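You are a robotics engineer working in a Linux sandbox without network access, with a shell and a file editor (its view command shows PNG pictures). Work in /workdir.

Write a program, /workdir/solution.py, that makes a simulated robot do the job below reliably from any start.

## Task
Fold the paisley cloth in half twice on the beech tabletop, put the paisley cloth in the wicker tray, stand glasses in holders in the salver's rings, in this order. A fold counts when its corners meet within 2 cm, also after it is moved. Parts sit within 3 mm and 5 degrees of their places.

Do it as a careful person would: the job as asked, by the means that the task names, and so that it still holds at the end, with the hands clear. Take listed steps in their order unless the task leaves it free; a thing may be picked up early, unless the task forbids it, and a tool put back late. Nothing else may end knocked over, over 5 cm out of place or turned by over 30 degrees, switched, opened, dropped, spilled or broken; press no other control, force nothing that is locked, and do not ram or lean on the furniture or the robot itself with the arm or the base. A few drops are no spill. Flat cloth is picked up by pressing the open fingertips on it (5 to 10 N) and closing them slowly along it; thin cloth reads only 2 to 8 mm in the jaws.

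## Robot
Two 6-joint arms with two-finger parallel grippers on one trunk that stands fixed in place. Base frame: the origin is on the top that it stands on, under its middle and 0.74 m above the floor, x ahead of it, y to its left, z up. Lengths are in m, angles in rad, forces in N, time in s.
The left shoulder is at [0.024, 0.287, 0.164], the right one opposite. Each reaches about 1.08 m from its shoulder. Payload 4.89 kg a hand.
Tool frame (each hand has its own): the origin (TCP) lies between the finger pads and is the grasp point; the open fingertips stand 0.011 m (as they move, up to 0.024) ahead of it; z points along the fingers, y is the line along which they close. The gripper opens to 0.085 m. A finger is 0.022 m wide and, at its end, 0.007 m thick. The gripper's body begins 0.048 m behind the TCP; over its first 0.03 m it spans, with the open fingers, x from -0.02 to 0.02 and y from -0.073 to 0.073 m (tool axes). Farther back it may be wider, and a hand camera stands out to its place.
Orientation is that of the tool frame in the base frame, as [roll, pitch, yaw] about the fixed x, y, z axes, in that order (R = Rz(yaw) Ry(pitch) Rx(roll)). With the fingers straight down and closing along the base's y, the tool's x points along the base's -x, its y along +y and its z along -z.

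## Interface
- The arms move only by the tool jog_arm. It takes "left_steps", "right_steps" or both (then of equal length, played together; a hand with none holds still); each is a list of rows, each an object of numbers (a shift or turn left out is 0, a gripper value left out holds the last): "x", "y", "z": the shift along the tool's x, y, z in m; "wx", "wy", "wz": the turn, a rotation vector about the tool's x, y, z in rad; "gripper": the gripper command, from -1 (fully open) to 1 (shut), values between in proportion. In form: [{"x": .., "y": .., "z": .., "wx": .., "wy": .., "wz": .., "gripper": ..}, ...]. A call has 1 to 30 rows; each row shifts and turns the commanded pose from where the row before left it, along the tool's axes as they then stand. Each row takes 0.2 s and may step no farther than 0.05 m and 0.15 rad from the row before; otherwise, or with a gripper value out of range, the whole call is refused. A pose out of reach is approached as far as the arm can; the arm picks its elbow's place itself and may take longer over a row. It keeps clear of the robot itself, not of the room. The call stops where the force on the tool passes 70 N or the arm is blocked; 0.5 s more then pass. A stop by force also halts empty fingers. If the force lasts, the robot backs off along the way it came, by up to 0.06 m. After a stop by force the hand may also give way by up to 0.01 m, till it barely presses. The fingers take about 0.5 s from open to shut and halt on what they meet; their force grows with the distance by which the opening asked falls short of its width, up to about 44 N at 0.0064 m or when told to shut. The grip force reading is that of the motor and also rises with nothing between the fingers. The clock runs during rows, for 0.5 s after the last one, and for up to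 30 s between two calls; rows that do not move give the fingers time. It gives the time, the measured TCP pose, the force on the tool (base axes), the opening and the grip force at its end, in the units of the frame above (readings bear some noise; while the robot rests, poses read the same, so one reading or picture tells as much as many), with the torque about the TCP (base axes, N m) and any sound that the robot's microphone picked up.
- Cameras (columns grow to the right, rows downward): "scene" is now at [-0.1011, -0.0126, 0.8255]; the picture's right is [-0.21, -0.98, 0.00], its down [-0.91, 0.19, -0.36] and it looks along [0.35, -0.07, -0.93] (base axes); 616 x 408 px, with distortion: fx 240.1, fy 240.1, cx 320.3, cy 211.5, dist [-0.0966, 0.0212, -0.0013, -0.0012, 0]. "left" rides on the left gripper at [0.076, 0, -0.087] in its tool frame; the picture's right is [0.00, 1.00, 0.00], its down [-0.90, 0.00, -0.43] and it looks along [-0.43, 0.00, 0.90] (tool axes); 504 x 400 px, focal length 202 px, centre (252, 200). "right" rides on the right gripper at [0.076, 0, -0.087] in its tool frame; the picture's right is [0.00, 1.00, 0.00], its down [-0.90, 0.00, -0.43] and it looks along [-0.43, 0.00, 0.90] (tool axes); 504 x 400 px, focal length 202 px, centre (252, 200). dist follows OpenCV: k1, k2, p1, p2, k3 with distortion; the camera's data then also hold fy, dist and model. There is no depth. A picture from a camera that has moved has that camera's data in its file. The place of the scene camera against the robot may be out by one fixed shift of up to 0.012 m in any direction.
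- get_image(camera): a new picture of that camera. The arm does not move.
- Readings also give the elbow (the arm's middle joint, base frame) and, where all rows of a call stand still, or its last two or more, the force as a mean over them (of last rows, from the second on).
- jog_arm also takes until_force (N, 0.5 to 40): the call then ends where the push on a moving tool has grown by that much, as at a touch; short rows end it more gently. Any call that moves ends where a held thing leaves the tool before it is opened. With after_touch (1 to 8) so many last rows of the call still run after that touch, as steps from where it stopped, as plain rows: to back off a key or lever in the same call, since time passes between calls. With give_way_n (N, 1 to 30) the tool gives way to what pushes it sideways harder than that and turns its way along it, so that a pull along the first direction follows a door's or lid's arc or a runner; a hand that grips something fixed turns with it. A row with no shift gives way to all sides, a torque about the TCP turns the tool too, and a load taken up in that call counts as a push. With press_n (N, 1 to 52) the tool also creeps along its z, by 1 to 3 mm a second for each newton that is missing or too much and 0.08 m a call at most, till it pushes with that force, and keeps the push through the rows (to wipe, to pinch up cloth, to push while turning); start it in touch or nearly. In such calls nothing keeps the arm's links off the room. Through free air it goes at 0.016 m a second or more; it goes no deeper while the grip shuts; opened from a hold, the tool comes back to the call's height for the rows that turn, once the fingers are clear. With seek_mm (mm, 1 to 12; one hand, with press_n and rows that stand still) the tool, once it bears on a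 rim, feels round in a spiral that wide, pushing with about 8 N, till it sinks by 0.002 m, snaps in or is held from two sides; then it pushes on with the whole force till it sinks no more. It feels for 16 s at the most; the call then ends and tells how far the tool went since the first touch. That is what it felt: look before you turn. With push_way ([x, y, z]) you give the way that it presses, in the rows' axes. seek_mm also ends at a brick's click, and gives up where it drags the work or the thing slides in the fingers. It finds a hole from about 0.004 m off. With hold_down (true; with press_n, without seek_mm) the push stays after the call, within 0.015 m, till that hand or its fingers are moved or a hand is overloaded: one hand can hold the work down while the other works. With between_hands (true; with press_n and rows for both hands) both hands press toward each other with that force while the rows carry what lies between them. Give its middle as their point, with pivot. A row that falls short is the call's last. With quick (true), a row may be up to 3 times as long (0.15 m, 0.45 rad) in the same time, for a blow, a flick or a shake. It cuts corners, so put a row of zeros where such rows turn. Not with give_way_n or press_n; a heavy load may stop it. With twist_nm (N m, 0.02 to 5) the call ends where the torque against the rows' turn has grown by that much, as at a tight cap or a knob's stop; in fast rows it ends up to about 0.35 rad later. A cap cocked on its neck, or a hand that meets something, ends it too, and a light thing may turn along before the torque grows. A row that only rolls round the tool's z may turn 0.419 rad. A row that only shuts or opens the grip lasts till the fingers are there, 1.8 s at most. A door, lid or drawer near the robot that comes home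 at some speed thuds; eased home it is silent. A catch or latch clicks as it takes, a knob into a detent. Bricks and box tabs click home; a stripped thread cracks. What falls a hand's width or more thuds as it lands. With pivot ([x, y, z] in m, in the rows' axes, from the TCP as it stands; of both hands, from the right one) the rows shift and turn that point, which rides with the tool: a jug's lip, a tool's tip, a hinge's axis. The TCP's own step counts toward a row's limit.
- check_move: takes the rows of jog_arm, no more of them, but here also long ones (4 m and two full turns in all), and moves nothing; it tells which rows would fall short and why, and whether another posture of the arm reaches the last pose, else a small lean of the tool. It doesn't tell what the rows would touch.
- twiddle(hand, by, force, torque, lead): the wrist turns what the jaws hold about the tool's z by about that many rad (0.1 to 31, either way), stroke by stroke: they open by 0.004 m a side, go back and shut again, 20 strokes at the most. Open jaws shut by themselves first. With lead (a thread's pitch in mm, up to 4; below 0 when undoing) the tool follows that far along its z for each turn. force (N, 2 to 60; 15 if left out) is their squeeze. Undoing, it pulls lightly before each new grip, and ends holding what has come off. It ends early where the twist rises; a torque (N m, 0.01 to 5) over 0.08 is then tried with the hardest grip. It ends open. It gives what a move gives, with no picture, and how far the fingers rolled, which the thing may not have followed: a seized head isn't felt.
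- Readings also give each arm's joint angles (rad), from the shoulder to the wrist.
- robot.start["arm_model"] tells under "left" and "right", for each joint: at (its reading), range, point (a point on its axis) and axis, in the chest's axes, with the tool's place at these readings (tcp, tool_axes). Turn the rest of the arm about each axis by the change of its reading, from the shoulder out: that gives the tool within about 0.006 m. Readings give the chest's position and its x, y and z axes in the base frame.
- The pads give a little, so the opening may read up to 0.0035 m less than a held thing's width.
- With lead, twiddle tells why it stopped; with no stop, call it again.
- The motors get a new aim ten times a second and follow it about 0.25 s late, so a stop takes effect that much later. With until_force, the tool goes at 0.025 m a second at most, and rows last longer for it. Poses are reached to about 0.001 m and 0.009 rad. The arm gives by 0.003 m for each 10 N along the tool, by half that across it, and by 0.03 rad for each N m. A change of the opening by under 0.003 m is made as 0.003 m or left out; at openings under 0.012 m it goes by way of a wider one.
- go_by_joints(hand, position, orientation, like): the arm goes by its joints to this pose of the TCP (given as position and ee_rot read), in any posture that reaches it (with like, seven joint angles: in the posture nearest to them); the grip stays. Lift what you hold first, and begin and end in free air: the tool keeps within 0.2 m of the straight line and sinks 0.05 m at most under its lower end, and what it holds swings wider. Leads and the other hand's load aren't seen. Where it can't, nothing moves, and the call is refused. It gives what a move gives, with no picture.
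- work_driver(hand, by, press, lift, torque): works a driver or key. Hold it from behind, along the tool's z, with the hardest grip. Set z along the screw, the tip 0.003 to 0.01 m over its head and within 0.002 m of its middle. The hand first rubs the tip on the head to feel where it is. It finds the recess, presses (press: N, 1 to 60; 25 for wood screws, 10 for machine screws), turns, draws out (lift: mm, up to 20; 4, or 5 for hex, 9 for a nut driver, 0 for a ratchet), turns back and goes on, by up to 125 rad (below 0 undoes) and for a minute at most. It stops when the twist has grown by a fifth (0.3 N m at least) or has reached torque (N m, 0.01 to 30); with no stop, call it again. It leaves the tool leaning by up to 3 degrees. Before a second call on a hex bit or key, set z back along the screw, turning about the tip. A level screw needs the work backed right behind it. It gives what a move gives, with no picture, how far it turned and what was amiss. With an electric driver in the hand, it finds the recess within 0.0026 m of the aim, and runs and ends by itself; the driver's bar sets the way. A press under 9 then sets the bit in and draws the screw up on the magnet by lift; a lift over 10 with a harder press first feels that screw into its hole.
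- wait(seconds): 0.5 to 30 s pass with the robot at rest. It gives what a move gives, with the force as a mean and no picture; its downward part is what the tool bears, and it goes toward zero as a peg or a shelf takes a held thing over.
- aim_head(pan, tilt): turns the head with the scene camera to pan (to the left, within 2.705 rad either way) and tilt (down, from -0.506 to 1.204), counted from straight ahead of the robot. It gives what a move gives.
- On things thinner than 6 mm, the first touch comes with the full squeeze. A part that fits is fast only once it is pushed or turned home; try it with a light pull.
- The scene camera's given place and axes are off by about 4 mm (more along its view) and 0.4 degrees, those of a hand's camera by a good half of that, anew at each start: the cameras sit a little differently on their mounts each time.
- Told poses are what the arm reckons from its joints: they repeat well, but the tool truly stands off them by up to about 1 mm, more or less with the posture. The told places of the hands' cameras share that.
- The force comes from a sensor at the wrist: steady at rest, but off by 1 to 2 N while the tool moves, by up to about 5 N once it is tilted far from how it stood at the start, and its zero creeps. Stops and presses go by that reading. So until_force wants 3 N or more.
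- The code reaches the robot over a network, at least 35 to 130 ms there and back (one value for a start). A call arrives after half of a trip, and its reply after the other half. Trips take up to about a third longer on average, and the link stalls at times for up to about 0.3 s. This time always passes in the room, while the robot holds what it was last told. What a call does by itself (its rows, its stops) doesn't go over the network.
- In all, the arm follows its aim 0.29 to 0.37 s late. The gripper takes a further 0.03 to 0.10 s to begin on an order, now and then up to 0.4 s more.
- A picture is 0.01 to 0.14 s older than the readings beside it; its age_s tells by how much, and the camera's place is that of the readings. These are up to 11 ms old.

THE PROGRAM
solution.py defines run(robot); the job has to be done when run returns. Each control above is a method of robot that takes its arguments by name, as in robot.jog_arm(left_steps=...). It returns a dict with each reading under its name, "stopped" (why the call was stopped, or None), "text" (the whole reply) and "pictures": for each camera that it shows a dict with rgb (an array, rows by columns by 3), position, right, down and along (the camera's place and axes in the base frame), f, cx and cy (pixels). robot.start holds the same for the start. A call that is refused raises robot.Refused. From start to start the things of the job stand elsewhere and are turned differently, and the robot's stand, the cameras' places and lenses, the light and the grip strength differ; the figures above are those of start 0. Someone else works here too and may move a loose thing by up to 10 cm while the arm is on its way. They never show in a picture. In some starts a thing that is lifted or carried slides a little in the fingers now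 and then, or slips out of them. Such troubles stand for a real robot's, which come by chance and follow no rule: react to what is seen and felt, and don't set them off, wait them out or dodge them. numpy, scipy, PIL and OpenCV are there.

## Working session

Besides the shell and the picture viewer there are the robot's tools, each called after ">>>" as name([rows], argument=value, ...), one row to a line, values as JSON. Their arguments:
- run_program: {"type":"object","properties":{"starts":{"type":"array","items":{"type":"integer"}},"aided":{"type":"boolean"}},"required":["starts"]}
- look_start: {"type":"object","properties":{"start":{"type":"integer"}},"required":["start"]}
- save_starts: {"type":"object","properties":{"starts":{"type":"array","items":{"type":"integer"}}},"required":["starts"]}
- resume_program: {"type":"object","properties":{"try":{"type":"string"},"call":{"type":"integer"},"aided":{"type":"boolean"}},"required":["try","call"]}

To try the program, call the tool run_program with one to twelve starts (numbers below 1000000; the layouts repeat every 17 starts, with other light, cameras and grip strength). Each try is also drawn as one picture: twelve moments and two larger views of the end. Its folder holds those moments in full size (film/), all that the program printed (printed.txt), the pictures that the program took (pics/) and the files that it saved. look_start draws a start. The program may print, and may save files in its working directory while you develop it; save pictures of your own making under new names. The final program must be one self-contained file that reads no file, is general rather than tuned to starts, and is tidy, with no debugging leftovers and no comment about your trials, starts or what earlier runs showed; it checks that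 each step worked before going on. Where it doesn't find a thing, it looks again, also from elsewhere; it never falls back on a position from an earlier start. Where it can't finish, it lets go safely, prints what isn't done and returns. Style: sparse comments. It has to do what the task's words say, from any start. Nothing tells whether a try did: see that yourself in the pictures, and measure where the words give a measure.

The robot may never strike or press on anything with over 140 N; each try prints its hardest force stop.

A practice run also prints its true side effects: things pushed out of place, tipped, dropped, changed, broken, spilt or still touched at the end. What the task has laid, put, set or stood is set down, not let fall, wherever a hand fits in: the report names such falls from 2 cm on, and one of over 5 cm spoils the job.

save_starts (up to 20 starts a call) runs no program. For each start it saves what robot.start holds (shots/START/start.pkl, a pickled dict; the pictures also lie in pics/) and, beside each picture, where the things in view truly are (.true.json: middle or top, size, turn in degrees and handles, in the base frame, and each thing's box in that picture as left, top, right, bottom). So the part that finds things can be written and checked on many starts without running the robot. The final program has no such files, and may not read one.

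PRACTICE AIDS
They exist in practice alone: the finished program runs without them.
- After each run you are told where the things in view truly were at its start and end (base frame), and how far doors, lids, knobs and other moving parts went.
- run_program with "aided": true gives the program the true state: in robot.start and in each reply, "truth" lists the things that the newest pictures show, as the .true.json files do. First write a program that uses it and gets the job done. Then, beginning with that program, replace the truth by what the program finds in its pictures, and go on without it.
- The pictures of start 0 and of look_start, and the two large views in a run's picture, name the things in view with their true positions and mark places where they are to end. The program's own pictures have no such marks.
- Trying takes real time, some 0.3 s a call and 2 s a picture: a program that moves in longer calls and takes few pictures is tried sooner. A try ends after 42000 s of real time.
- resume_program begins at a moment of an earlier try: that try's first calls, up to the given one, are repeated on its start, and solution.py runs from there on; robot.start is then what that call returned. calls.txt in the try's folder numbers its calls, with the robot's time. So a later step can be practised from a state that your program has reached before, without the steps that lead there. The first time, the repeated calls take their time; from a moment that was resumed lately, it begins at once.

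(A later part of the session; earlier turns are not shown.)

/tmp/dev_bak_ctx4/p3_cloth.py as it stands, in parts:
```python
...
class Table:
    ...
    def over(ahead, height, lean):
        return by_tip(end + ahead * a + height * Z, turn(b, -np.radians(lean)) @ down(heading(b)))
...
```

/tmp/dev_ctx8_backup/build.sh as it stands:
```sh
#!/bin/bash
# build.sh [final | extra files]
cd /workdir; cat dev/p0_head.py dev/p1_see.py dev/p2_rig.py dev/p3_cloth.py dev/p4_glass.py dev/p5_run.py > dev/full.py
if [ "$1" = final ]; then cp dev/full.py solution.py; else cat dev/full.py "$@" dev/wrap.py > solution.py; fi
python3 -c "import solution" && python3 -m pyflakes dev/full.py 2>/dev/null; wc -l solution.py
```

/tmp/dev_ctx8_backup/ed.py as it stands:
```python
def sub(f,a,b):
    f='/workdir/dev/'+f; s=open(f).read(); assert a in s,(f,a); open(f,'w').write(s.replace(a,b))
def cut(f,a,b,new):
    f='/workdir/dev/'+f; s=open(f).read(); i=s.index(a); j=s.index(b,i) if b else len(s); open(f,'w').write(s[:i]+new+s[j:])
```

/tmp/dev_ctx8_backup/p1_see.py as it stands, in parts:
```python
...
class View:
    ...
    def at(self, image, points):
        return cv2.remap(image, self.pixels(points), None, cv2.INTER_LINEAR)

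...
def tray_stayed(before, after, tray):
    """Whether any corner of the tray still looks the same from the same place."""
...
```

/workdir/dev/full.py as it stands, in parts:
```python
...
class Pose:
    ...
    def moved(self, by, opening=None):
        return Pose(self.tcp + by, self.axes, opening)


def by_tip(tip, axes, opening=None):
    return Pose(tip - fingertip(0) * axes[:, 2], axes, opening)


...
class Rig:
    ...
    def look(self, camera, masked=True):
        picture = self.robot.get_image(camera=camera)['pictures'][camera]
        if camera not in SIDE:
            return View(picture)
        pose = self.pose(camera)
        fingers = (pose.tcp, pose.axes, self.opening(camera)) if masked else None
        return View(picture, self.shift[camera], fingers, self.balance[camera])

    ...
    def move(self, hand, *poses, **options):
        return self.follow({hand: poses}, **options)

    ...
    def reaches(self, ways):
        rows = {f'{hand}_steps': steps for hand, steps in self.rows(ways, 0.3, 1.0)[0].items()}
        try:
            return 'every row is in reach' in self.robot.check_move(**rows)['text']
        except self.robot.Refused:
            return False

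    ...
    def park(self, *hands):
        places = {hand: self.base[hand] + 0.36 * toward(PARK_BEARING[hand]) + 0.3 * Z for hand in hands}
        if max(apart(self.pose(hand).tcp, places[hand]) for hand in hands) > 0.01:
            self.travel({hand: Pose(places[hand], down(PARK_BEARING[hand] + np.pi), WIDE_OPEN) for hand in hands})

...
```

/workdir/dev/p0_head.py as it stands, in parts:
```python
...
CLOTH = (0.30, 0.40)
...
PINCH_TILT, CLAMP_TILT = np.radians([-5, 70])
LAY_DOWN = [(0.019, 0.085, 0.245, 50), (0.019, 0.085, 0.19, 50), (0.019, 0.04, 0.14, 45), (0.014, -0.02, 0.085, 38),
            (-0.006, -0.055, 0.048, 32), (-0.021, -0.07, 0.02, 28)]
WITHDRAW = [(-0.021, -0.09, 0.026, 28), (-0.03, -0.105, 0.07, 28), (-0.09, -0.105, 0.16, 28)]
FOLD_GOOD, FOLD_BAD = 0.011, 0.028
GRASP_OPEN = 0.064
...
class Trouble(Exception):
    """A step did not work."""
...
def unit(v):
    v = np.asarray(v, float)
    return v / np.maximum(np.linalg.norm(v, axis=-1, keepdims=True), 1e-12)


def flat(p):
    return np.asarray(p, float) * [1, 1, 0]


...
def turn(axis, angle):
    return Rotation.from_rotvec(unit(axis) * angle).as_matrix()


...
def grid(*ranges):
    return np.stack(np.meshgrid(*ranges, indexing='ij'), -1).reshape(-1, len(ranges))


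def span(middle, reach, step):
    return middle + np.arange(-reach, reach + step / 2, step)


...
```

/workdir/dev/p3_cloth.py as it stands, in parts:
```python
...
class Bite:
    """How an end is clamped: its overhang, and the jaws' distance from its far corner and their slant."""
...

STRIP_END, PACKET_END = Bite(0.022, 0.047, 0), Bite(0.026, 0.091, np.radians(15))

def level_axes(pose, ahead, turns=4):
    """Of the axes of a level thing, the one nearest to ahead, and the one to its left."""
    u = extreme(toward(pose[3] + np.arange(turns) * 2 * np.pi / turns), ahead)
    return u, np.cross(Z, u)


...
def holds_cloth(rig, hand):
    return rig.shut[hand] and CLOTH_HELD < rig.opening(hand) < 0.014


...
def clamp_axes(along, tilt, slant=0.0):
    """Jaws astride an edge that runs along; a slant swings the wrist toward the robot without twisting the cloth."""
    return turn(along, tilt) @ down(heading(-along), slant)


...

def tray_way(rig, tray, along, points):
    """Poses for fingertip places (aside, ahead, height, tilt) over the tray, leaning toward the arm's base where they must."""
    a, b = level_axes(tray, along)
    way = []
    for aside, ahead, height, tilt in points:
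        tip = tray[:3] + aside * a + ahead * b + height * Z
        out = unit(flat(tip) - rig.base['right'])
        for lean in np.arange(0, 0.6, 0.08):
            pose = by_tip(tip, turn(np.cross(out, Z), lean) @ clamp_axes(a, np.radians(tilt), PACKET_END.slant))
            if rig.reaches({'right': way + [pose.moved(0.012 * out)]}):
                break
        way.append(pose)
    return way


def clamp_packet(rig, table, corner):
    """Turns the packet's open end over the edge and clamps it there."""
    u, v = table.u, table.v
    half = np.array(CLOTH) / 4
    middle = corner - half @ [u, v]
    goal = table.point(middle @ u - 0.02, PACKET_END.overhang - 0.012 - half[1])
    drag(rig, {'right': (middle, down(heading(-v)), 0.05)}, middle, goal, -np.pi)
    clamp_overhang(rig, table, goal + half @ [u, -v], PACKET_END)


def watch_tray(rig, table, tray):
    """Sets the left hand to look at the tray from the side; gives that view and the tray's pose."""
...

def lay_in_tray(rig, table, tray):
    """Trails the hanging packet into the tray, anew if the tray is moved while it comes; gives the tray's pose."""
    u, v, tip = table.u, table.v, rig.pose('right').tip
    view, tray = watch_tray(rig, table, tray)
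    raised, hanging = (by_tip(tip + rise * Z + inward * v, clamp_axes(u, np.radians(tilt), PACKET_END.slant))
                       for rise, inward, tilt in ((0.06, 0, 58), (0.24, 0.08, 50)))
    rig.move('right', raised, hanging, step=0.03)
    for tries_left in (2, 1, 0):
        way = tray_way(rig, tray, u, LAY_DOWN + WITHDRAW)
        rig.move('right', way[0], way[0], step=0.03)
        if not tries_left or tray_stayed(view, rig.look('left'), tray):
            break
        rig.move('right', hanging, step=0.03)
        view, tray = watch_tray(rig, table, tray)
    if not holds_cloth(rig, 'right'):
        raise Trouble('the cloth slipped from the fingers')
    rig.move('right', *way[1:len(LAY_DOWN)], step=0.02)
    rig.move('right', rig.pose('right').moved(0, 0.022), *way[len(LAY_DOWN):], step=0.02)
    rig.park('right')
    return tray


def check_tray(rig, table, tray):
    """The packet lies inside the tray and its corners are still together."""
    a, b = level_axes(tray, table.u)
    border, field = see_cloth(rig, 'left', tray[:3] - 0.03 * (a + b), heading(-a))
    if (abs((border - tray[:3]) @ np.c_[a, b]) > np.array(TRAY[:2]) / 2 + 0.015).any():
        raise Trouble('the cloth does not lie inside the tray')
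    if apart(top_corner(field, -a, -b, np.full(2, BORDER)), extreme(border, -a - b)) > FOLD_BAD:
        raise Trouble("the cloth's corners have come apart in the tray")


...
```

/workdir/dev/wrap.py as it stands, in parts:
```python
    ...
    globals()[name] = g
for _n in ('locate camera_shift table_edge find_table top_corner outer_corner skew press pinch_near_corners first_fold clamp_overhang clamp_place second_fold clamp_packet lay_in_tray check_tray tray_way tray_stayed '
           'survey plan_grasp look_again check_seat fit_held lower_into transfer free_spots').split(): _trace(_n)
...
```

```bash
cd /workdir/dev; cp -r /workdir/dev /tmp/dev_ctx9_backup; python3 - <<'E'
from ed import *
cut('p0_head.py',"LAY_DOWN = ","FOLD_GOOD",'''LAY_DOWN = [(0.085, 0.245, 50, 30), (0.085, 0.19, 50, 30), (0.05, 0.14, 45, 30), (-0.003, 0.085, 38, 30),
            (-0.043, 0.048, 32, 25), (-0.07, 0.02, 28, 15)]
WITHDRAW = [(-0.09, 0.026, 28, 15), (-0.105, 0.07, 28, 18), (-0.1, 0.16, 28, 30)]
''')
sub('p3_cloth.py',"Bite(0.026, 0.091, np.radians(15))","Bite(0.026, 0.094, np.radians(15))")
cut('p3_cloth.py',"def tray_way(","def clamp_packet",'''def tray_way(rig, tray, along, points):
    """Poses for fingertip places (ahead, height, tilt, slant) over the tray, leaning toward the arm's base where they must."""
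    a, b = level_axes(tray, along)
    way = []
    for ahead, height, *angles in points:
        tip = tray[:3] + (CLOTH[0] / 4 - PACKET_END.inset) * a + ahead * b + height * Z
        out = unit(flat(tip) - rig.base['right'])
        for lean in np.arange(0, 0.6, 0.08):
            pose = by_tip(tip, turn(np.cross(out, Z), lean) @ clamp_axes(a, *np.radians(angles)))
            if rig.reaches({'right': way + [pose.moved(0.012 * out)]}):
                break
        way.append(pose)
    return way


''')
cut('p3_cloth.py',"def lay_in_tray(","def check_tray",'''def corner_droops(rig):
    """Whether the border shows beside the right hand's jaws, where the lowest corner hangs if it has flopped over."""
    pose, view = rig.pose('right'), rig.look('right')
    patch = pose.tcp + grid([0.04], span(-0.025, 0.01, 0.001), span(0.01, 0.02, 0.001)) @ pose.axes.T
    return view.at(view.dyed, patch[None]).mean() > 0.06


def hang_over_tray(rig, table, tray):
    """Brings the hanging packet over the tray, anew if that is moved meanwhile; gives the tray's pose and the way on."""
    u, v, tip = table.u, table.v, rig.pose('right').tip
    view, tray = watch_tray(rig, table, tray)
    raised, hanging = (by_tip(tip + rise * Z + inward * v, clamp_axes(u, np.radians(tilt), PACKET_END.slant))
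                       for rise, inward, tilt in ((0.06, 0, 58), (0.24, 0.08, 50)))
    rig.move('right', raised, hanging, step=0.03)
    for tries_left in (2, 1, 0):
        way = tray_way(rig, tray, u, LAY_DOWN + WITHDRAW)
        rig.move('right', way[0], way[0], step=0.03)
        if not tries_left or tray_stayed(view, rig.look('left'), tray):
            break
        rig.move('right', hanging, step=0.03)
        view, tray = watch_tray(rig, table, tray)
    if not holds_cloth(rig, 'right'):
        raise Trouble('the cloth slipped from the fingers')
    return tray, way


def lay_in_tray(rig, table, tray):
    """Trails the packet into the tray, again if a corner would be tucked under; gives the tray's pose."""
    tray, way = hang_over_tray(rig, table, tray)
    descent, withdrawal = way[:len(LAY_DOWN)], way[len(LAY_DOWN):]
    for tries_left in (2, 1, 0):
        rig.move('right', *descent[1:], step=0.02)
        if not tries_left or not corner_droops(rig):
            break
        rig.move('right', *descent[-2::-1], step=0.03)
    rig.move('right', rig.pose('right').moved(0, 0.022), *withdrawal, step=0.02)
    rig.park('right')
    return tray


''')
sub('wrap.py',"tray_stayed '","tray_stayed corner_droops '")
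E
grep -n "LAY_DOWN\|WITHDRAW" p0_head.py; sed -n '/^LAY_DOWN/,/^FOLD_GOOD/p' p0_head.py; ./build.sh; python3 mock.py | tail -2; sed -n 110,400p p1_see.py
```

```text
42:LAY_DOWN = [(0.085, 0.245, 50, 30), (0.085, 0.19, 50, 30), (0.05, 0.14, 45, 30), (-0.003, 0.085, 38, 30),
44:WITHDRAW = [(-0.09, 0.026, 28, 15), (-0.105, 0.07, 28, 18), (-0.1, 0.16, 28, 30)]
LAY_DOWN = [(0.085, 0.245, 50, 30), (0.085, 0.19, 50, 30), (0.05, 0.14, 45, 30), (-0.003, 0.085, 38, 30),
            (-0.043, 0.048, 32, 25), (-0.07, 0.02, 28, 15)]
WITHDRAW = [(-0.09, 0.026, 28, 15), (-0.105, 0.07, 28, 18), (-0.1, 0.16, 28, 30)]
FOLD_GOOD, FOLD_BAD = 0.011, 0.028
1729 solution.py
 [ 0.2588  0.9077 -0.3304]]
37 520
def refine(score, pose, spread, rounds=14):
    """Cross-entropy search for the best pose near a guess."""
    noise = np.random.default_rng(0).normal(size=(rounds, 240, len(pose)))
    pose, spread = np.array(pose, float), np.array(spread, float)
    shape = np.eye(len(pose))
    for step in noise:
        offsets = step @ np.linalg.cholesky(shape).T
        best = offsets[np.argsort(-score(pose + offsets * spread))[:24]]
        pose = pose + best.mean(0) * spread
        shape = 0.3 * shape + 0.7 * best.T @ best / len(best)
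    return pose, float(score(pose[None])[0])


def peaks(poses, scores, count, spacing):
    found = []
    for _ in range(count):
        k = np.argmax(scores)
        found.append(poses[k])
        scores = np.where(apart(poses[:, :3], poses[k, :3]) < spacing, -9, scores)
    return found


def rigid(strokes):
    """Model of a thing that stands level; its pose is x, y, z, yaw."""
    def model(poses, eye):
        x = toward(poses[:, 3])
        axes = np.stack([x, np.cross(Z, x), np.broadcast_to(Z, x.shape)], 1)
        placed = strokes.reshape(-1, 3) @ axes + poses[:, None, :3]
        return placed.reshape(len(poses), -1, 2, 3)
    return model


def search(views, outline, middle, reach, count=5):
    """Likely poses of a level thing with this outline, from plans of the table."""
    step = 0.004
    half = int(np.linalg.norm(outline, axis=-1).max() / step) + 1
    plan = ground(middle, reach + half * step, step, outline[..., 2].mean())
    shown = [cv2.erode(view.at(view.clear, plan), np.ones((5, 5))) for view in views]
    field = sum(edge_field(view.at(view.rgb, plan)) * seen[..., None] for view, seen in zip(views, shown))
    field = field / np.maximum(sum(shown), 1)[..., None]
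    yaws, scores = np.radians(np.arange(0, 180, 2)), []
    for yaw in yaws:
        strokes = outline @ turn(Z, yaw).T
        angle = 2 * heading((strokes[:, 1] - strokes[:, 0]).T)
        col, row = np.round(strokes.mean(1)[:, :2] / step).astype(int).T + half
        kernel = np.zeros((2 * half + 1, 2 * half + 1, 2), np.float32)
        np.add.at(kernel, (row, col), toward(angle)[:, :2])
        scores.append(sum(cv2.filter2D(field[..., k], -1, kernel[..., k]) for k in (0, 1))[half:-half, half:-half])
    poses = np.c_[flat(plan[half:-half, half:-half]).reshape(-1, 3), yaws[np.argmax(scores, 0).ravel()]]
    return peaks(poses, np.max(scores, 0).ravel(), count, 0.05)


def oval(a, b, power, count):
    ray = toward(np.linspace(0, 2 * np.pi, count + 1))
    return ray * [a, b, 0] / (abs(ray) ** power).sum(1, keepdims=True) ** (1 / power)


def frame(length, width, z, gap=0.01):
    """Strokes along the sides of a rectangle, short of its corners."""
    sides = []
    for along, across, half, offset in ((X, Y, length / 2, width / 2), (Y, X, width / 2, length / 2)):
        run = np.linspace(gap - half, half - gap, int(half / 0.005))[:, None] * along + z * Z
        sides += [chain(run + offset * across), chain(run - offset * across)]
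    return np.concatenate(sides)


def ring_row(radius, z, count):
    return np.concatenate([chain(circle(radius, count) + [k * RING_PITCH, 0, z]) for k in (-1, 0, 1)])


CLOTH_OUTLINE = np.concatenate([frame(*CLOTH, 0), frame(CLOTH[0] - 2 * BORDER, CLOTH[1] - 2 * BORDER, 0)])
TRAY_OUTLINE = frame(*TRAY, 0.018)
TRAY_RIM = frame(TRAY[0] + 0.004, TRAY[1] + 0.004, TRAY[2], 0.02)
SALVER_EDGE = chain(oval(0.119, 0.0524, 3.0, 36) + 0.008 * Z)
SALVER_OUTLINE = np.concatenate([ring_row(0.027, 0.008, 16), SALVER_EDGE])
RING_MIDDLES, RING_SPOKES, SALVER_RIM = rigid(ring_row(0, 0, 24)), rigid(ring_row(1, 0, 24)), rigid(SALVER_EDGE)


def salver_model(poses, eye):
    """A ring shows the foot of its wall on one side and the top on the other."""
    middle = RING_MIDDLES(poses, eye)
    spoke = RING_SPOKES(poses, eye) - middle
    near = ((eye - middle) * spoke).sum(-1, keepdims=True).mean(-2, keepdims=True) > 0.026
    outer = middle + 0.0286 * spoke + np.where(near, RING_FLOOR, 0.0113) * Z
    inner = middle + 0.0242 * spoke + np.where(near, 0.008, RING_FLOOR) * Z
    return np.concatenate([outer, inner, SALVER_RIM(poses, eye)], 1)


def laden_salver_model(poses, eye):
    """What shows whatever stands in the rings: their near sides and the rim."""
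    middles = poses[:, None, :3] + RING_PITCH * np.c_[[-1, 0, 1]] * toward(poses[:, 3:])
    spokes = toward(heading((eye - middles).T).T[..., None] + np.linspace(-1.4, 1.4, 11))
    arcs = chain(middles[:, :, None] + 0.029 * spokes + RING_FLOOR * Z)
    return np.concatenate([arcs.reshape(len(poses), -1, 2, 3), SALVER_RIM(poses, eye)], 1)


def cloth_score(views, poses):
    return match(views, rigid(CLOTH_OUTLINE), poses)


def salver_score(views, poses):
    return np.maximum(match(views, salver_model, poses), match(views, laden_salver_model, poses) - 0.08)


def tray_score(views, poses):
    """Both edges of the rim, and a rim that is lighter than the wall inside it."""
    rim, wall = (rigid(TRAY_RIM * scale)(poses, None).mean(2) for scale in (1, [0.947, 0.957, 1]))
    lighter = sight = 0
    for view in views:
        shown = view.at(view.clear, rim) * view.at(view.clear, wall)
        lighter = lighter + (shown * np.tanh((view.at(view.grey, rim) - view.at(view.grey, wall)) / 0.12)).mean(1)
        sight = sight + shown.mean(1)
    edges = np.r_[TRAY_OUTLINE, frame(TRAY[0] + 0.009, TRAY[1] + 0.009, TRAY[2] - 0.002, 0.022)]
    return (match(views, rigid(edges), poses) + lighter / np.maximum(sight, 0.75)) / 2


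@dataclass
class Level:
    """A thing that lies level: how it is searched for and scored, and from what height it is best seen."""
    name: str
    outline: np.ndarray
    score: callable
    least: float
    height: float

    def fit(self, views, pose, spread=0.004):
        return refine(lambda poses: self.score(views, poses), pose, [spread, spread, 0, 8 * spread], 10)

    def near(self, views, rough):
        """Its pose within a hand's breadth of a rough one, or None."""
        fits = [self.fit(views, pose) for pose in [rough, *search(views, self.outline, rough, 0.12, 2)]]
        pose, score = max(fits, key=lambda fit: fit[1])
        return pose if score > self.least else None


THE_CLOTH = Level('cloth', CLOTH_OUTLINE, cloth_score, 0.3, 0.34)
THE_TRAY = Level('tray', TRAY_OUTLINE, tray_score, 0.39, 0.36)
THE_SALVER = Level('salver', SALVER_OUTLINE, salver_score, 0.23, 0.28)


def cup_outline(kind, poses, eye, share):
    """Rim and silhouette of a cup's upper share, posed by the middle of its rim and its axis, and how much wall shows."""
    top, axis = poses[:, None, :3], unit(poses[:, None, 3:6])
    sight = eye - top
    sight = sight - axis * (sight * axis).sum(-1, keepdims=True)
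    distance = np.linalg.norm(sight, axis=-1, keepdims=True) + 1e-9
    x = sight / distance
    y = np.cross(axis, x)
    graze = np.arccos(np.minimum(RIM / distance, 1))

    def around(depth, radius, angle):
        return chain(top - depth * axis + radius * (np.cos(angle) * x + np.sin(angle) * y))
    depth = np.linspace(0.004, share * HEIGHT[kind], 6)[:, None]
    radius = np.interp(depth, np.linspace(0.004, HEIGHT[kind], 6), PROFILE[kind])
    wall = [around(depth, radius, graze), around(depth[-1], radius[-1], graze * np.linspace(1, -1, 7)[:, None]),
            around(depth[::-1], radius[::-1], -graze)]
    rim = around(0, radius[0], np.linspace(0, 2 * np.pi, 25)[:, None])
    return rim, np.concatenate(wall, 1), np.clip(distance[:, 0, 0] / RIM - 1.2, 0, 1)


@dataclass
class Cup:
    kind: str
    top: np.ndarray
    axis: np.ndarray
    score: float
    views: list
    handle: np.ndarray = None

    @property
    def foot(self):
        return self.top - HEIGHT[self.kind] * self.axis

    @property
    def middle(self):
        return (self.top + self.foot) / 2

    @property
    def tilt(self):
        return np.degrees(np.arccos(np.clip(self.axis[2], -1, 1)))


def cup_score(views, kind, poses, share=1.0):
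    """Evidence for a cup: a thin shining rim, the edges of its wall, and ruby inside only if it is a glass."""
    total = sight = 0
    body = poses[:, None, :3] - unit(poses[:, None, 3:6]) * np.linspace(0.1, 0.5, 4)[:, None] * share * HEIGHT[kind]
    for view in views:
        rim, wall, sideways = cup_outline(kind, poses, view.origin, share)
        agree, shown = view.agreement(rim)
        here, one, other = view.across(view.sheen[kind], rim)
        rise = np.stack([here - one, here - other])
        score = (0.2 * agree + shown * (rise / (abs(rise) + 0.12)).mean(0)).mean(1)
        score += 0.25 * sideways * (view.agreement(wall)[0].mean(1) - 0.15)
        ruby = view.at(view.ruby, body).mean(1)
        if kind == 'glass':
            _, one, other = view.across(view.ruby, wall)
            score += 0.4 * sideways * (abs((one - other).mean(1)) - 0.2)
            ruby = view.at(view.clear, body).mean(1) - ruby
        total, sight = total + score - 0.4 * ruby, sight + shown.mean(1)
    return total / np.maximum(sight, 0.75)


def resting_score(views, kind, poses):
    """A cup that is not held has its lowest point near the table."""
    rise = poses[:, 5]
    slant = np.sqrt(np.maximum(1 - rise ** 2, 0))
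    lowest = poses[:, 2] - np.maximum(HEIGHT[kind] * rise + PROFILE[kind][-1] * slant, RIM * slant)
    highest = np.select([rise > 0.99, rise > 0.5], [RING_FLOOR + HOLDER_FLOOR, RING_FLOOR], 0.008)
    return cup_score(views, kind, poses) - 30 * np.maximum(np.maximum(-lowest, lowest - highest) - 0.001, 0)


def fit_cup(views, kind, top, axis, rock=0.0):
    sides = np.linalg.svd(axis[None])[2][1:]

    def poses(x):
        return np.c_[x[:, :3], unit(axis + x[:, 3:] @ sides)]
    best, score = refine(lambda x: resting_score(views, kind, poses(x)), np.r_[top, 0, 0], [0.003] * 3 + [rock] * 2)
    return Cup(kind, best[:3], poses(best[None])[0, 3:], score, views)


def fit_any_way(views, kind, top, axis):
    """A cup counts as leaning only where that explains the pictures much better."""
    straight = fit_cup(views, kind, top, axis)
    rocked = fit_cup(views, kind, straight.top, axis, 0.18)
    return rocked if axis[2] < 0.99 or rocked.score > straight.score * LEAN_GAIN[kind] else straight


def find_cups(views, kind, middle, reach, lying=False, count=7):
    """Candidates for cups of one kind that stand, or lie, within reach of a point."""
    places = ground(middle, reach, 0.004, RIM) if lying else ground(middle, reach, 0.003, HEIGHT[kind] + 0.006)
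    if lying and kind == 'glass':
        places = places[np.max([view.at(view.ruby, places) for view in views], 0) > 0.7]
    axes = toward(np.radians(np.arange(0, 360, 12))) if lying else Z[None]
    places, axes = np.broadcast_arrays(places.reshape(-1, 1, 3), axes)
    poses = np.dstack([places + lying * axes * HEIGHT[kind] / 2, axes]).reshape(-1, 6)
    if not len(poses):
        return []
    scores = in_parts(lambda part: cup_score(views, kind, part), poses)
    return [fit_any_way(views, kind, pose[:3], pose[3:]) for pose in peaks(poses, scores, count, 0.02)]


def ring_cups(views, ring):
    """Candidates for what stands in a ring: a holder, or a glass of which the holder hides the lower half."""
    def upper_half(tops):
        return 1.4 * cup_score(views, 'glass', np.c_[tops, np.tile(Z, (len(tops), 1))], 0.52) - 30 * abs(tops[:, 2] - height)
    height = RING_FLOOR + HOLDER_FLOOR + HEIGHT['glass']
    top, score = refine(upper_half, ring + height * Z, [0.004, 0.004, 0.001])
    return [fit_any_way(views, 'holder', ring + (RING_FLOOR + HEIGHT['holder']) * Z, Z), Cup('glass', top, Z, score, views)]


def distinct(cups):
    kept = []
    for cup in sorted(cups, key=lambda c: -c.score):
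        alike = sum(other.kind == cup.kind for other in kept)
        if cup.score > CUP_SEEN and alike < RINGS and all(apart(cup.middle, other.middle) > 0.035 for other in kept):
            kept.append(cup)
    return kept


def handle_line(cup, sides):
    return cup.top + HANDLE[:, :1] * sides[..., None, :] + HANDLE[:, 1:] * cup.axis


def find_handle(cup):
    sides = toward(np.radians(np.arange(0, 360, 3))) @ swing(Z, cup.axis).T
    strokes, score = chain(handle_line(cup, sides)), 0
    for view in cup.views:
        agree, shown = view.agreement(strokes)
        here, one, other = view.across(view.grey, strokes)
        ridge = abs(2 * here - one - other) - abs(one - other)
        score = score + (agree + shown * np.tanh(ridge / 0.2)).mean(1)
    return sides[np.argmax(score)]


def fit_held(view, cup, hand):
    """Where a cup sits between the jaws, in which it may have slid down or rocked."""
    pads = hand.axes[:, 1]
    fall = unit(pads[2] * pads - Z)

    def poses(x):
        spin = Rotation.from_rotvec(x[:, 3:] * pads)
        return np.c_[hand.tcp + spin.apply(cup.top - hand.tcp) + x[:, :3] @ [fall, np.cross(pads, fall), pads], spin.apply(cup.axis)]

    def score(x):
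        return cup_score([view], cup.kind, poses(x)) - abs(x) @ [2, 0, 0, 0.3] - x ** 2 @ [0, 6000, 10000, 0]
    trials = grid(span(0.006, 0.012, 0.0015), span(0, 0.004, 0.002), [0], span(0, 0.6, 0.05))
    best, found = refine(score, trials[np.argmax(score(trials))], [0.001, 0.001, 0.001, 0.04])
    top, axis = np.split(poses(best[None])[0], 2)
    return replace(cup, top=top, axis=axis, score=found)
```

>>> run_program(starts=[306,307,308,310,311,312,314,315,316,317,318,319], aided=true)

```text
start 306: the program ran to its end; ended at 678 s after 360 calls; force stops 0; side effects: none; picture: runs/026_start306/film.png
truly, at the start (base frame, m): paisley cloth middle [0.388, 0.091, 0.001], its own corners [[0.428, -0.165, 0.001], [0.637, 0.052, 0.001], [0.351, 0.336, 0.001], [0.142, 0.119, 0.001]], 100% lying open; beech tabletop top [0.177, 0.106, 0.0], turned -45.0 degrees; bread tray top [0.656, 0.267, 0.005], turned 47.0 degrees; tea salver middle [0.263, -0.265, 0.006], turned 44.0 degrees; silver glass holder middle [0.097, -0.203, 0.029], turned 45.0 degrees; ruby glass middle [0.032, -0.138, 0.047], turned 45.0 degrees; silver glass holder middle [0.15, -0.15, 0.029], turned 45.0 degrees; ruby glass middle [0.085, -0.085, 0.047], turned 45.0 degrees; silver glass holder middle [0.246, -0.068, 0.027], turned -135.0 degrees; ruby glass middle [0.138, -0.032, 0.047], turned 45.0 degrees; wicker tray middle [0.656, 0.267, 0.018], turned 47.0 degrees
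truly, at the end (base frame, m): paisley cloth middle [0.657, 0.261, 0.011], its own corners [[0.68, 0.141, 0.009], [0.674, 0.146, 0.011], [0.676, 0.145, 0.006], [0.677, 0.151, 0.008]], 27% lying open; beech tabletop top [0.177, 0.106, 0.0], turned -45.0 degrees; bread tray top [0.656, 0.267, 0.005], turned 47.0 degrees; tea salver middle [0.263, -0.265, 0.006], turned 44.0 degrees; silver glass holder middle [0.326, -0.222, 0.025], turned 44.0 degrees; ruby glass middle [0.317, -0.213, 0.051], turned 45.0 degrees; silver glass holder middle [0.273, -0.275, 0.025], turned 44.0 degrees; ruby glass middle [0.264, -0.266, 0.051], turned 41.0 degrees; silver glass holder middle [0.201, -0.309, 0.025], turned -138.0 degrees; ruby glass middle [0.209, -0.319, 0.051], turned 45.0 degrees
Trying again: the holder is no longer where it was.
Trying again: the holder is no longer where it was.
calls 360 checks 93 t 678.3

start 307: the program ran to its end; ended at 585 s after 324 calls; force stops 0; side effects: none; picture: runs/026_start307/film.png
truly, at the start (base frame, m): paisley cloth middle [0.345, 0.059, 0.001], its own corners [[0.366, -0.199, 0.001], [0.59, 0.003, 0.001], [0.324, 0.305, 0.001], [0.1, 0.103, 0.001]], 100% lying open; beech tabletop top [0.141, 0.071, 0.0], turned -45.0 degrees; bread tray top [0.581, 0.25, 0.005], turned 45.0 degrees; tea salver middle [0.235, -0.285, 0.006], turned 44.0 degrees; silver glass holder middle [0.061, -0.232, 0.029], turned 42.0 degrees; ruby glass middle [-0.001, -0.164, 0.047], turned 42.0 degrees; silver glass holder middle [0.117, -0.181, 0.029], turned 42.0 degrees; ruby glass middle [0.054, -0.113, 0.047], turned 42.0 degrees; silver glass holder middle [0.172, -0.131, 0.029], turned 42.0 degrees;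 ruby glass middle [0.136, -0.037, 0.047], turned 133.0 degrees; wicker tray middle [0.581, 0.25, 0.018], turned 45.0 degrees
truly, at the end (base frame, m): paisley cloth middle [0.582, 0.247, 0.01], its own corners [[0.595, 0.125, 0.008], [0.592, 0.129, 0.015], [0.596, 0.131, 0.006], [0.593, 0.135, 0.008]], 27% lying open; beech tabletop top [0.141, 0.071, 0.0], turned -45.0 degrees; bread tray top [0.581, 0.25, 0.005], turned 45.0 degrees; tea salver middle [0.235, -0.284, 0.006], turned 43.0 degrees; silver glass holder middle [0.299, -0.242, 0.025], turned 46.0 degrees; ruby glass middle [0.29, -0.233, 0.051], turned 42.0 degrees; silver glass holder middle [0.244, -0.294, 0.025], turned 43.0 degrees; ruby glass middle [0.235, -0.284, 0.051], turned 42.0 degrees; silver glass holder middle [0.192, -0.341, 0.025], turned 70.0 degrees; ruby glass middle [0.181, -0.336, 0.051], turned 134.0 degrees
calls 324 checks 87 t 585.0

start 308: the program ran to its end; ended at 591 s after 342 calls; force stops 0; side effects: none; picture: runs/026_start308/film.png
truly, at the start (base frame, m): paisley cloth middle [0.317, 0.037, 0.001], its own corners [[0.354, -0.219, 0.001], [0.565, -0.005, 0.001], [0.282, 0.282, 0.001], [0.07, 0.067, 0.001]], 100% lying open; beech tabletop top [0.141, 0.071, 0.0], turned -45.0 degrees; bread tray top [0.607, 0.226, 0.005], turned 53.0 degrees; tea salver middle [0.211, -0.3, 0.006], turned 44.0 degrees; silver glass holder middle [0.062, -0.239, 0.029], turned 45.0 degrees; ruby glass middle [-0.003, -0.173, 0.047], turned 45.0 degrees; silver glass holder middle [0.115, -0.186, 0.029], turned 45.0 degrees; ruby glass middle [0.05, -0.12, 0.047], turned 45.0 degrees; silver glass holder middle [0.168, -0.133, 0.029], turned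 45.0 degrees; ruby glass middle [0.103, -0.067, 0.047], turned 45.0 degrees; wicker tray middle [0.607, 0.226, 0.018], turned 53.0 degrees
truly, at the end (base frame, m): paisley cloth middle [0.608, 0.23, 0.012], its own corners [[0.635, 0.109, 0.008], [0.633, 0.115, 0.01], [0.638, 0.118, 0.006], [0.633, 0.118, 0.007]], 26% lying open; beech tabletop top [0.141, 0.071, 0.0], turned -45.0 degrees; bread tray top [0.607, 0.226, 0.005], turned 53.0 degrees; tea salver middle [0.211, -0.3, 0.006], turned 44.0 degrees; silver glass holder middle [0.274, -0.256, 0.025], turned 45.0 degrees; ruby glass middle [0.266, -0.248, 0.051], turned 45.0 degrees; silver glass holder middle [0.221, -0.309, 0.025], turned 45.0 degrees; ruby glass middle [0.212, -0.3, 0.051], turned 44.0 degrees; silver glass holder middle [0.17, -0.356, 0.025], turned 70.0 degrees; ruby glass middle [0.158, -0.352, 0.051], turned 44.0 degrees
calls 342 checks 104 t 591.1

start 310: the program ran to its end; ended at 632 s after 381 calls; force stops 0; side effects: none; picture: runs/026_start310/film.png
truly, at the start (base frame, m): paisley cloth middle [0.328, 0.078, 0.001], its own corners [[0.35, -0.18, 0.001], [0.574, 0.022, 0.001], [0.308, 0.324, 0.001], [0.084, 0.122, 0.001]], 100% lying open; beech tabletop top [0.141, 0.071, 0.0], turned -45.0 degrees; bread tray top [0.594, 0.212, 0.005], turned 43.0 degrees; tea salver middle [0.217, -0.307, 0.006], turned 43.0 degrees; silver glass holder middle [0.062, -0.239, 0.029], turned 45.0 degrees; ruby glass middle [-0.003, -0.173, 0.047], turned 45.0 degrees; silver glass holder middle [0.115, -0.186, 0.029], turned 45.0 degrees; ruby glass middle [0.05, -0.12, 0.047], turned 45.0 degrees; silver glass holder middle [0.168, -0.133,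 0.029], turned 45.0 degrees; ruby glass middle [0.103, -0.067, 0.047], turned 45.0 degrees; wicker tray middle [0.594, 0.212, 0.018], turned 43.0 degrees
truly, at the end (base frame, m): paisley cloth middle [0.594, 0.206, 0.011], its own corners [[0.601, 0.086, 0.009], [0.599, 0.09, 0.011], [0.601, 0.09, 0.006], [0.603, 0.096, 0.008]], 27% lying open; beech tabletop top [0.141, 0.071, 0.0], turned -45.0 degrees; bread tray top [0.594, 0.212, 0.005], turned 43.0 degrees; tea salver middle [0.217, -0.307, 0.006], turned 43.0 degrees; silver glass holder middle [0.281, -0.265, 0.025], turned 49.0 degrees; ruby glass middle [0.271, -0.258, 0.051], turned 45.0 degrees; silver glass holder middle [0.226, -0.316, 0.025], turned 45.0 degrees; ruby glass middle [0.217, -0.307, 0.051], turned 40.0 degrees; silver glass holder middle [0.173, -0.363, 0.025], turned 70.0 degrees; ruby glass middle [0.162, -0.359, 0.051], turned 51.0 degrees
calls 381 checks 135 t 631.9

start 311: the program ran to its end; ended at 590 s after 322 calls; force stops 0; side effects: none; picture: runs/026_start311/film.png
truly, at the start (base frame, m): paisley cloth middle [0.353, 0.098, 0.001], its own corners [[0.414, -0.153, 0.001], [0.604, 0.081, 0.001], [0.295, 0.339, 0.001], [0.105, 0.105, 0.001]], 100% lying open; beech tabletop top [0.177, 0.106, 0.0], turned -45.0 degrees; bread tray top [0.633, 0.243, 0.005], turned 44.0 degrees; tea salver middle [0.255, -0.26, 0.006], turned 42.0 degrees; silver glass holder middle [0.097, -0.203, 0.029], turned 45.0 degrees; ruby glass middle [0.032, -0.138, 0.047], turned 45.0 degrees; silver glass holder middle [0.15, -0.15, 0.029], turned 45.0 degrees; ruby glass middle [0.085, -0.085, 0.047], turned 45.0 degrees; silver glass holder middle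 [0.203, -0.097, 0.029], turned 45.0 degrees; ruby glass middle [0.138, -0.032, 0.047], turned 45.0 degrees; wicker tray middle [0.633, 0.243, 0.018], turned 44.0 degrees
truly, at the end (base frame, m): paisley cloth middle [0.634, 0.236, 0.012], its own corners [[0.646, 0.116, 0.009], [0.644, 0.122, 0.011], [0.648, 0.121, 0.006], [0.645, 0.124, 0.008]], 26% lying open; beech tabletop top [0.177, 0.106, 0.0], turned -45.0 degrees; bread tray top [0.633, 0.243, 0.005], turned 44.0 degrees; tea salver middle [0.256, -0.261, 0.006], turned 42.0 degrees; silver glass holder middle [0.32, -0.22, 0.025], turned 45.0 degrees; ruby glass middle [0.311, -0.212, 0.051], turned 45.0 degrees; silver glass holder middle [0.264, -0.27, 0.025], turned 45.0 degrees; ruby glass middle [0.256, -0.262, 0.051], turned 45.0 degrees; silver glass holder middle [0.209, -0.321, 0.025], turned 47.0 degrees; ruby glass middle [0.2, -0.312, 0.051], turned 45.0 degrees
calls 322 checks 83 t 590.5

start 312: the program ran to its end; ended at 600 s after 342 calls; force stops 0; side effects: none; picture: runs/026_start312/film.png
truly, at the start (base frame, m): paisley cloth middle [0.325, 0.075, 0.001], its own corners [[0.377, -0.178, 0.001], [0.575, 0.05, 0.001], [0.275, 0.318, 0.001], [0.077, 0.09, 0.001]], 100% lying open; beech tabletop top [0.141, 0.071, 0.0], turned -45.0 degrees; bread tray top [0.599, 0.249, 0.005], turned 44.0 degrees; tea salver middle [0.243, -0.269, 0.006], turned 49.0 degrees; silver glass holder middle [0.062, -0.239, 0.029], turned 45.0 degrees; ruby glass middle [-0.004, -0.173, 0.047], turned 45.0 degrees; silver glass holder middle [0.115, -0.186, 0.029], turned 45.0 degrees; ruby glass middle [0.049, -0.12, 0.047], turned 45.0 degrees; silver glass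 holder middle [0.168, -0.133, 0.029], turned 45.0 degrees; ruby glass middle [0.103, -0.067, 0.047], turned 45.0 degrees; wicker tray middle [0.599, 0.249, 0.018], turned 44.0 degrees
truly, at the end (base frame, m): paisley cloth middle [0.602, 0.246, 0.011], its own corners [[0.613, 0.126, 0.01], [0.608, 0.132, 0.015], [0.617, 0.128, 0.006], [0.606, 0.131, 0.008]], 27% lying open; beech tabletop top [0.141, 0.071, 0.0], turned -45.0 degrees; bread tray top [0.599, 0.249, 0.005], turned 44.0 degrees; tea salver middle [0.243, -0.269, 0.006], turned 49.0 degrees; silver glass holder middle [0.303, -0.221, 0.025], turned 50.0 degrees; ruby glass middle [0.293, -0.213, 0.051], turned 45.0 degrees; silver glass holder middle [0.253, -0.278, 0.025], turned 50.0 degrees; ruby glass middle [0.244, -0.27, 0.051], turned 46.0 degrees; silver glass holder middle [0.206, -0.332, 0.025], turned 66.0 degrees; ruby glass middle [0.194, -0.327, 0.051], turned 44.0 degrees
calls 342 checks 106 t 600.0

start 314: the program ran to its end; ended at 657 s after 351 calls; force stops 0; side effects: none; picture: runs/026_start314/film.png
truly, at the start (base frame, m): paisley cloth middle [0.347, 0.067, 0.001], its own corners [[0.368, -0.191, 0.001], [0.593, 0.01, 0.001], [0.328, 0.314, 0.001], [0.103, 0.113, 0.001]], 100% lying open; beech tabletop top [0.141, 0.071, 0.0], turned -45.0 degrees; bread tray top [0.58, 0.274, 0.005], turned 48.0 degrees; tea salver middle [0.236, -0.276, 0.006], turned 44.0 degrees; silver glass holder middle [0.062, -0.239, 0.029], turned 45.0 degrees; ruby glass middle [-0.003, -0.173, 0.047], turned 45.0 degrees; silver glass holder middle [0.115, -0.186, 0.029], turned 45.0 degrees; ruby glass middle [0.05, -0.12, 0.047], turned 45.0 degrees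; silver glass holder middle [0.2, -0.086, 0.025], turned -161.0 degrees; ruby glass middle [0.16, 0.025, 0.021], turned -45.0 degrees; wicker tray middle [0.58, 0.274, 0.018], turned 48.0 degrees
truly, at the end (base frame, m): paisley cloth middle [0.582, 0.278, 0.012], its own corners [[0.599, 0.158, 0.009], [0.597, 0.164, 0.012], [0.601, 0.159, 0.006], [0.601, 0.162, 0.008]], 27% lying open; beech tabletop top [0.141, 0.071, 0.0], turned -45.0 degrees; bread tray top [0.58, 0.274, 0.005], turned 48.0 degrees; tea salver middle [0.236, -0.276, 0.006], turned 44.0 degrees; silver glass holder middle [0.298, -0.232, 0.025], turned 45.0 degrees; ruby glass middle [0.29, -0.222, 0.051], turned 43.0 degrees; silver glass holder middle [0.245, -0.284, 0.025], turned 45.0 degrees; ruby glass middle [0.236, -0.274, 0.051], turned 45.0 degrees; silver glass holder middle [0.183, -0.315, 0.025], turned 172.0 degrees; ruby glass middle [0.182, -0.327, 0.051], turned 53.0 degrees
calls 351 checks 94 t 656.8

start 315: the program ran to its end; ended at 621 s after 379 calls; force stops 0; side effects: none; picture: runs/026_start315/film.png
truly, at the start (base frame, m): paisley cloth middle [0.314, 0.062, 0.001], its own corners [[0.333, -0.196, 0.006], [0.559, 0.003, 0.001], [0.297, 0.309, 0.001], [0.07, 0.109, 0.001]], 100% lying open; beech tabletop top [0.141, 0.071, 0.0], turned -45.0 degrees; bread tray top [0.599, 0.223, 0.005], turned 40.0 degrees; tea salver middle [0.239, -0.259, 0.006], turned 44.0 degrees; silver glass holder middle [0.061, -0.236, 0.029], turned 44.0 degrees; ruby glass middle [-0.004, -0.17, 0.047], turned 44.0 degrees; silver glass holder middle [0.114, -0.184, 0.029], turned 44.0 degrees; ruby glass middle [0.05, -0.118, 0.047], turned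 44.0 degrees; silver glass holder middle [0.168, -0.132, 0.029], turned 44.0 degrees; ruby glass middle [0.104, -0.065, 0.047], turned 44.0 degrees; wicker tray middle [0.599, 0.223, 0.018], turned 40.0 degrees
truly, at the end (base frame, m): paisley cloth middle [0.6, 0.217, 0.01], its own corners [[0.603, 0.095, 0.008], [0.599, 0.099, 0.013], [0.603, 0.1, 0.006], [0.6, 0.104, 0.008]], 27% lying open; beech tabletop top [0.141, 0.071, 0.0], turned -45.0 degrees; bread tray top [0.599, 0.223, 0.005], turned 40.0 degrees; tea salver middle [0.239, -0.259, 0.006], turned 44.0 degrees; silver glass holder middle [0.302, -0.216, 0.025], turned 45.0 degrees; ruby glass middle [0.293, -0.208, 0.051], turned 44.0 degrees; silver glass holder middle [0.246, -0.267, 0.025], turned 44.0 degrees; ruby glass middle [0.237, -0.259, 0.051], turned 44.0 degrees; silver glass holder middle [0.195, -0.315, 0.025], turned 70.0 degrees; ruby glass middle [0.183, -0.311, 0.051], turned 41.0 degrees
calls 379 checks 130 t 621.3

start 316: the program ran to its end; ended at 683 s after 368 calls; force stops 0; side effects: none; picture: runs/026_start316/film.png
truly, at the start (base frame, m): paisley cloth middle [0.374, 0.078, 0.001], its own corners [[0.407, -0.178, 0.001], [0.622, 0.033, 0.001], [0.343, 0.324, 0.001], [0.128, 0.113, 0.001]], 100% lying open; beech tabletop top [0.177, 0.106, 0.0], turned -45.0 degrees; bread tray top [0.627, 0.27, 0.005], turned 59.0 degrees; tea salver middle [0.253, -0.272, 0.006], turned 47.0 degrees; silver glass holder middle [0.079, -0.212, 0.029], turned 39.0 degrees; ruby glass middle [0.021, -0.139, 0.047], turned 39.0 degrees; silver glass holder middle [0.137, -0.165, 0.029], turned 39.0 degrees; ruby glass middle [0.08, -0.093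, 0.047], turned 39.0 degrees; silver glass holder middle [0.241, -0.096, 0.027], turned -125.0 degrees; ruby glass middle [0.233, 0.009, 0.021], turned 138.0 degrees; wicker tray middle [0.627, 0.27, 0.018], turned 59.0 degrees
truly, at the end (base frame, m): paisley cloth middle [0.63, 0.273, 0.013], its own corners [[0.676, 0.161, 0.009], [0.671, 0.166, 0.012], [0.681, 0.165, 0.006], [0.666, 0.166, 0.008]], 26% lying open; beech tabletop top [0.177, 0.106, 0.0], turned -45.0 degrees; bread tray top [0.627, 0.27, 0.005], turned 59.0 degrees; tea salver middle [0.254, -0.271, 0.006], turned 47.0 degrees; silver glass holder middle [0.315, -0.224, 0.025], turned 49.0 degrees; ruby glass middle [0.305, -0.216, 0.051], turned 39.0 degrees; silver glass holder middle [0.263, -0.28, 0.025], turned 44.0 degrees; ruby glass middle [0.253, -0.271, 0.051], turned 38.0 degrees; silver glass holder middle [0.19, -0.322, 0.025], turned -109.0 degrees; ruby glass middle [0.202, -0.327, 0.051], turned -85.0 degrees
calls 368 checks 105 t 683.1

start 317: the program ran to its end; ended at 709 s after 388 calls; force stops 0; side effects: none; picture: runs/026_start317/film.png
truly, at the start (base frame, m): paisley cloth middle [0.338, 0.081, 0.001], its own corners [[0.359, -0.177, 0.001], [0.583, 0.025, 0.001], [0.317, 0.328, 0.001], [0.093, 0.126, 0.001]], 100% lying open; beech tabletop top [0.141, 0.071, 0.0], turned -45.0 degrees; bread tray top [0.59, 0.252, 0.005], turned 52.0 degrees; tea salver middle [0.224, -0.288, 0.006], turned 48.0 degrees; silver glass holder middle [0.062, -0.239, 0.029], turned 45.0 degrees; ruby glass middle [-0.003, -0.173, 0.047], turned 45.0 degrees; silver glass holder middle [0.115, -0.186, 0.029], turned 45.0 degrees; ruby glass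 middle [0.05, -0.12, 0.047], turned 45.0 degrees; silver glass holder middle [0.227, -0.102, 0.023], turned 98.0 degrees; ruby glass middle [0.179, 0.006, 0.022], turned -58.0 degrees; wicker tray middle [0.59, 0.252, 0.018], turned 52.0 degrees
truly, at the end (base frame, m): paisley cloth middle [0.597, 0.254, 0.012], its own corners [[0.619, 0.136, 0.008], [0.613, 0.142, 0.015], [0.631, 0.136, 0.006], [0.625, 0.142, 0.008]], 25% lying open; beech tabletop top [0.141, 0.071, 0.0], turned -45.0 degrees; bread tray top [0.59, 0.252, 0.005], turned 52.0 degrees; tea salver middle [0.224, -0.289, 0.006], turned 48.0 degrees; silver glass holder middle [0.285, -0.241, 0.025], turned 49.0 degrees; ruby glass middle [0.276, -0.233, 0.051], turned 40.0 degrees; silver glass holder middle [0.235, -0.296, 0.025], turned 49.0 degrees; ruby glass middle [0.226, -0.288, 0.051], turned 48.0 degrees; silver glass holder middle [0.187, -0.348, 0.025], turned 73.0 degrees; ruby glass middle [0.175, -0.344, 0.051], turned -36.0 degrees
Trying again: the holder is no longer where it was.
calls 388 checks 115 t 709.2

start 318: the program ran to its end; ended at 771 s after 398 calls; force stops 0; side effects: none; picture: runs/026_start318/film.png
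truly, at the start (base frame, m): paisley cloth middle [0.422, 0.132, 0.001], its own corners [[0.466, -0.123, 0.001], [0.672, 0.097, 0.001], [0.381, 0.376, 0.001], [0.175, 0.156, 0.001]], 100% lying open; beech tabletop top [0.212, 0.141, 0.0], turned -45.0 degrees; bread tray top [0.679, 0.31, 0.005], turned 46.0 degrees; tea salver middle [0.302, -0.196, 0.006], turned 40.0 degrees; silver glass holder middle [0.133, -0.168, 0.029], turned 45.0 degrees; ruby glass middle [0.067, -0.103, 0.047], turned 45.0 degrees; silver glass holder middle [0.186, -0.115, 0.029], turned 45.0 degrees; ruby glass middle [0.12, -0.049, 0.047], turned 45.0 degrees; silver glass holder middle [0.239, -0.062, 0.029], turned 45.0 degrees; ruby glass middle [0.233, 0.091, 0.022], turned -54.0 degrees; wicker tray middle [0.679, 0.31, 0.018], turned 46.0 degrees
truly, at the end (base frame, m): paisley cloth middle [0.683, 0.306, 0.012], its own corners [[0.695, 0.187, 0.007], [0.697, 0.193, 0.012], [0.698, 0.194, 0.007], [0.688, 0.198, 0.006]], 26% lying open; beech tabletop top [0.212, 0.141, 0.0], turned -45.0 degrees; bread tray top [0.679, 0.31, 0.005], turned 46.0 degrees; tea salver middle [0.302, -0.196, 0.006], turned 41.0 degrees; silver glass holder middle [0.367, -0.155, 0.025], turned 44.0 degrees; ruby glass middle [0.357, -0.145, 0.051], turned 45.0 degrees; silver glass holder middle [0.309, -0.205, 0.025], turned 40.0 degrees; ruby glass middle [0.3, -0.195, 0.051], turned 44.0 degrees; silver glass holder middle [0.252, -0.254, 0.025], turned 39.0 degrees; ruby glass middle [0.244, -0.245, 0.051], turned 34.0 degrees
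Trying again: the holder is no longer where it was.
calls 398 checks 102 t 771.3

start 319: the program ran to its end; ended at 617 s after 336 calls; force stops 0; side effects: none; picture: runs/026_start319/film.png
truly, at the start (base frame, m): paisley cloth middle [0.398, 0.139, 0.001], its own corners [[0.461, -0.112, 0.001], [0.65, 0.124, 0.001], [0.338, 0.379, 0.001], [0.15, 0.144, 0.001]], 100% lying open; beech tabletop top [0.212, 0.142, 0.0], turned -45.0 degrees; bread tray top [0.667, 0.294, 0.005], turned 46.0 degrees; tea salver middle [0.28, -0.238, 0.006], turned 46.0 degrees; silver glass holder middle [0.144, -0.149, 0.029], turned 44.0 degrees; ruby glass middle [0.08, -0.083, 0.047], turned 44.0 degrees; silver glass holder middle [0.198, -0.097, 0.029], turned 44.0 degrees; ruby glass middle [0.134, -0.031, 0.047], turned 44.0 degrees; silver glass holder middle [0.252, -0.045, 0.029], turned 44.0 degrees; ruby glass middle [0.188, 0.021, 0.047], turned 44.0 degrees; wicker tray middle [0.667, 0.294, 0.018], turned 46.0 degrees
truly, at the end (base frame, m): paisley cloth middle [0.668, 0.293, 0.011], its own corners [[0.682, 0.172, 0.009], [0.682, 0.181, 0.014], [0.686, 0.178, 0.006], [0.684, 0.181, 0.008]], 28% lying open; beech tabletop top [0.212, 0.142, 0.0], turned -45.0 degrees; bread tray top [0.667, 0.294, 0.005], turned 46.0 degrees; tea salver middle [0.28, -0.238, 0.006], turned 46.0 degrees; silver glass holder middle [0.343, -0.192, 0.025], turned 50.0 degrees; ruby glass middle [0.333, -0.184, 0.051], turned 44.0 degrees; silver glass holder middle [0.29, -0.246, 0.025], turned 49.0 degrees; ruby glass middle [0.28, -0.237, 0.051], turned 43.0 degrees; silver glass holder middle [0.237, -0.3, 0.025], turned 45.0 degrees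; ruby glass middle [0.228, -0.29, 0.051], turned 45.0 degrees
calls 336 checks 87 t 617.5
```

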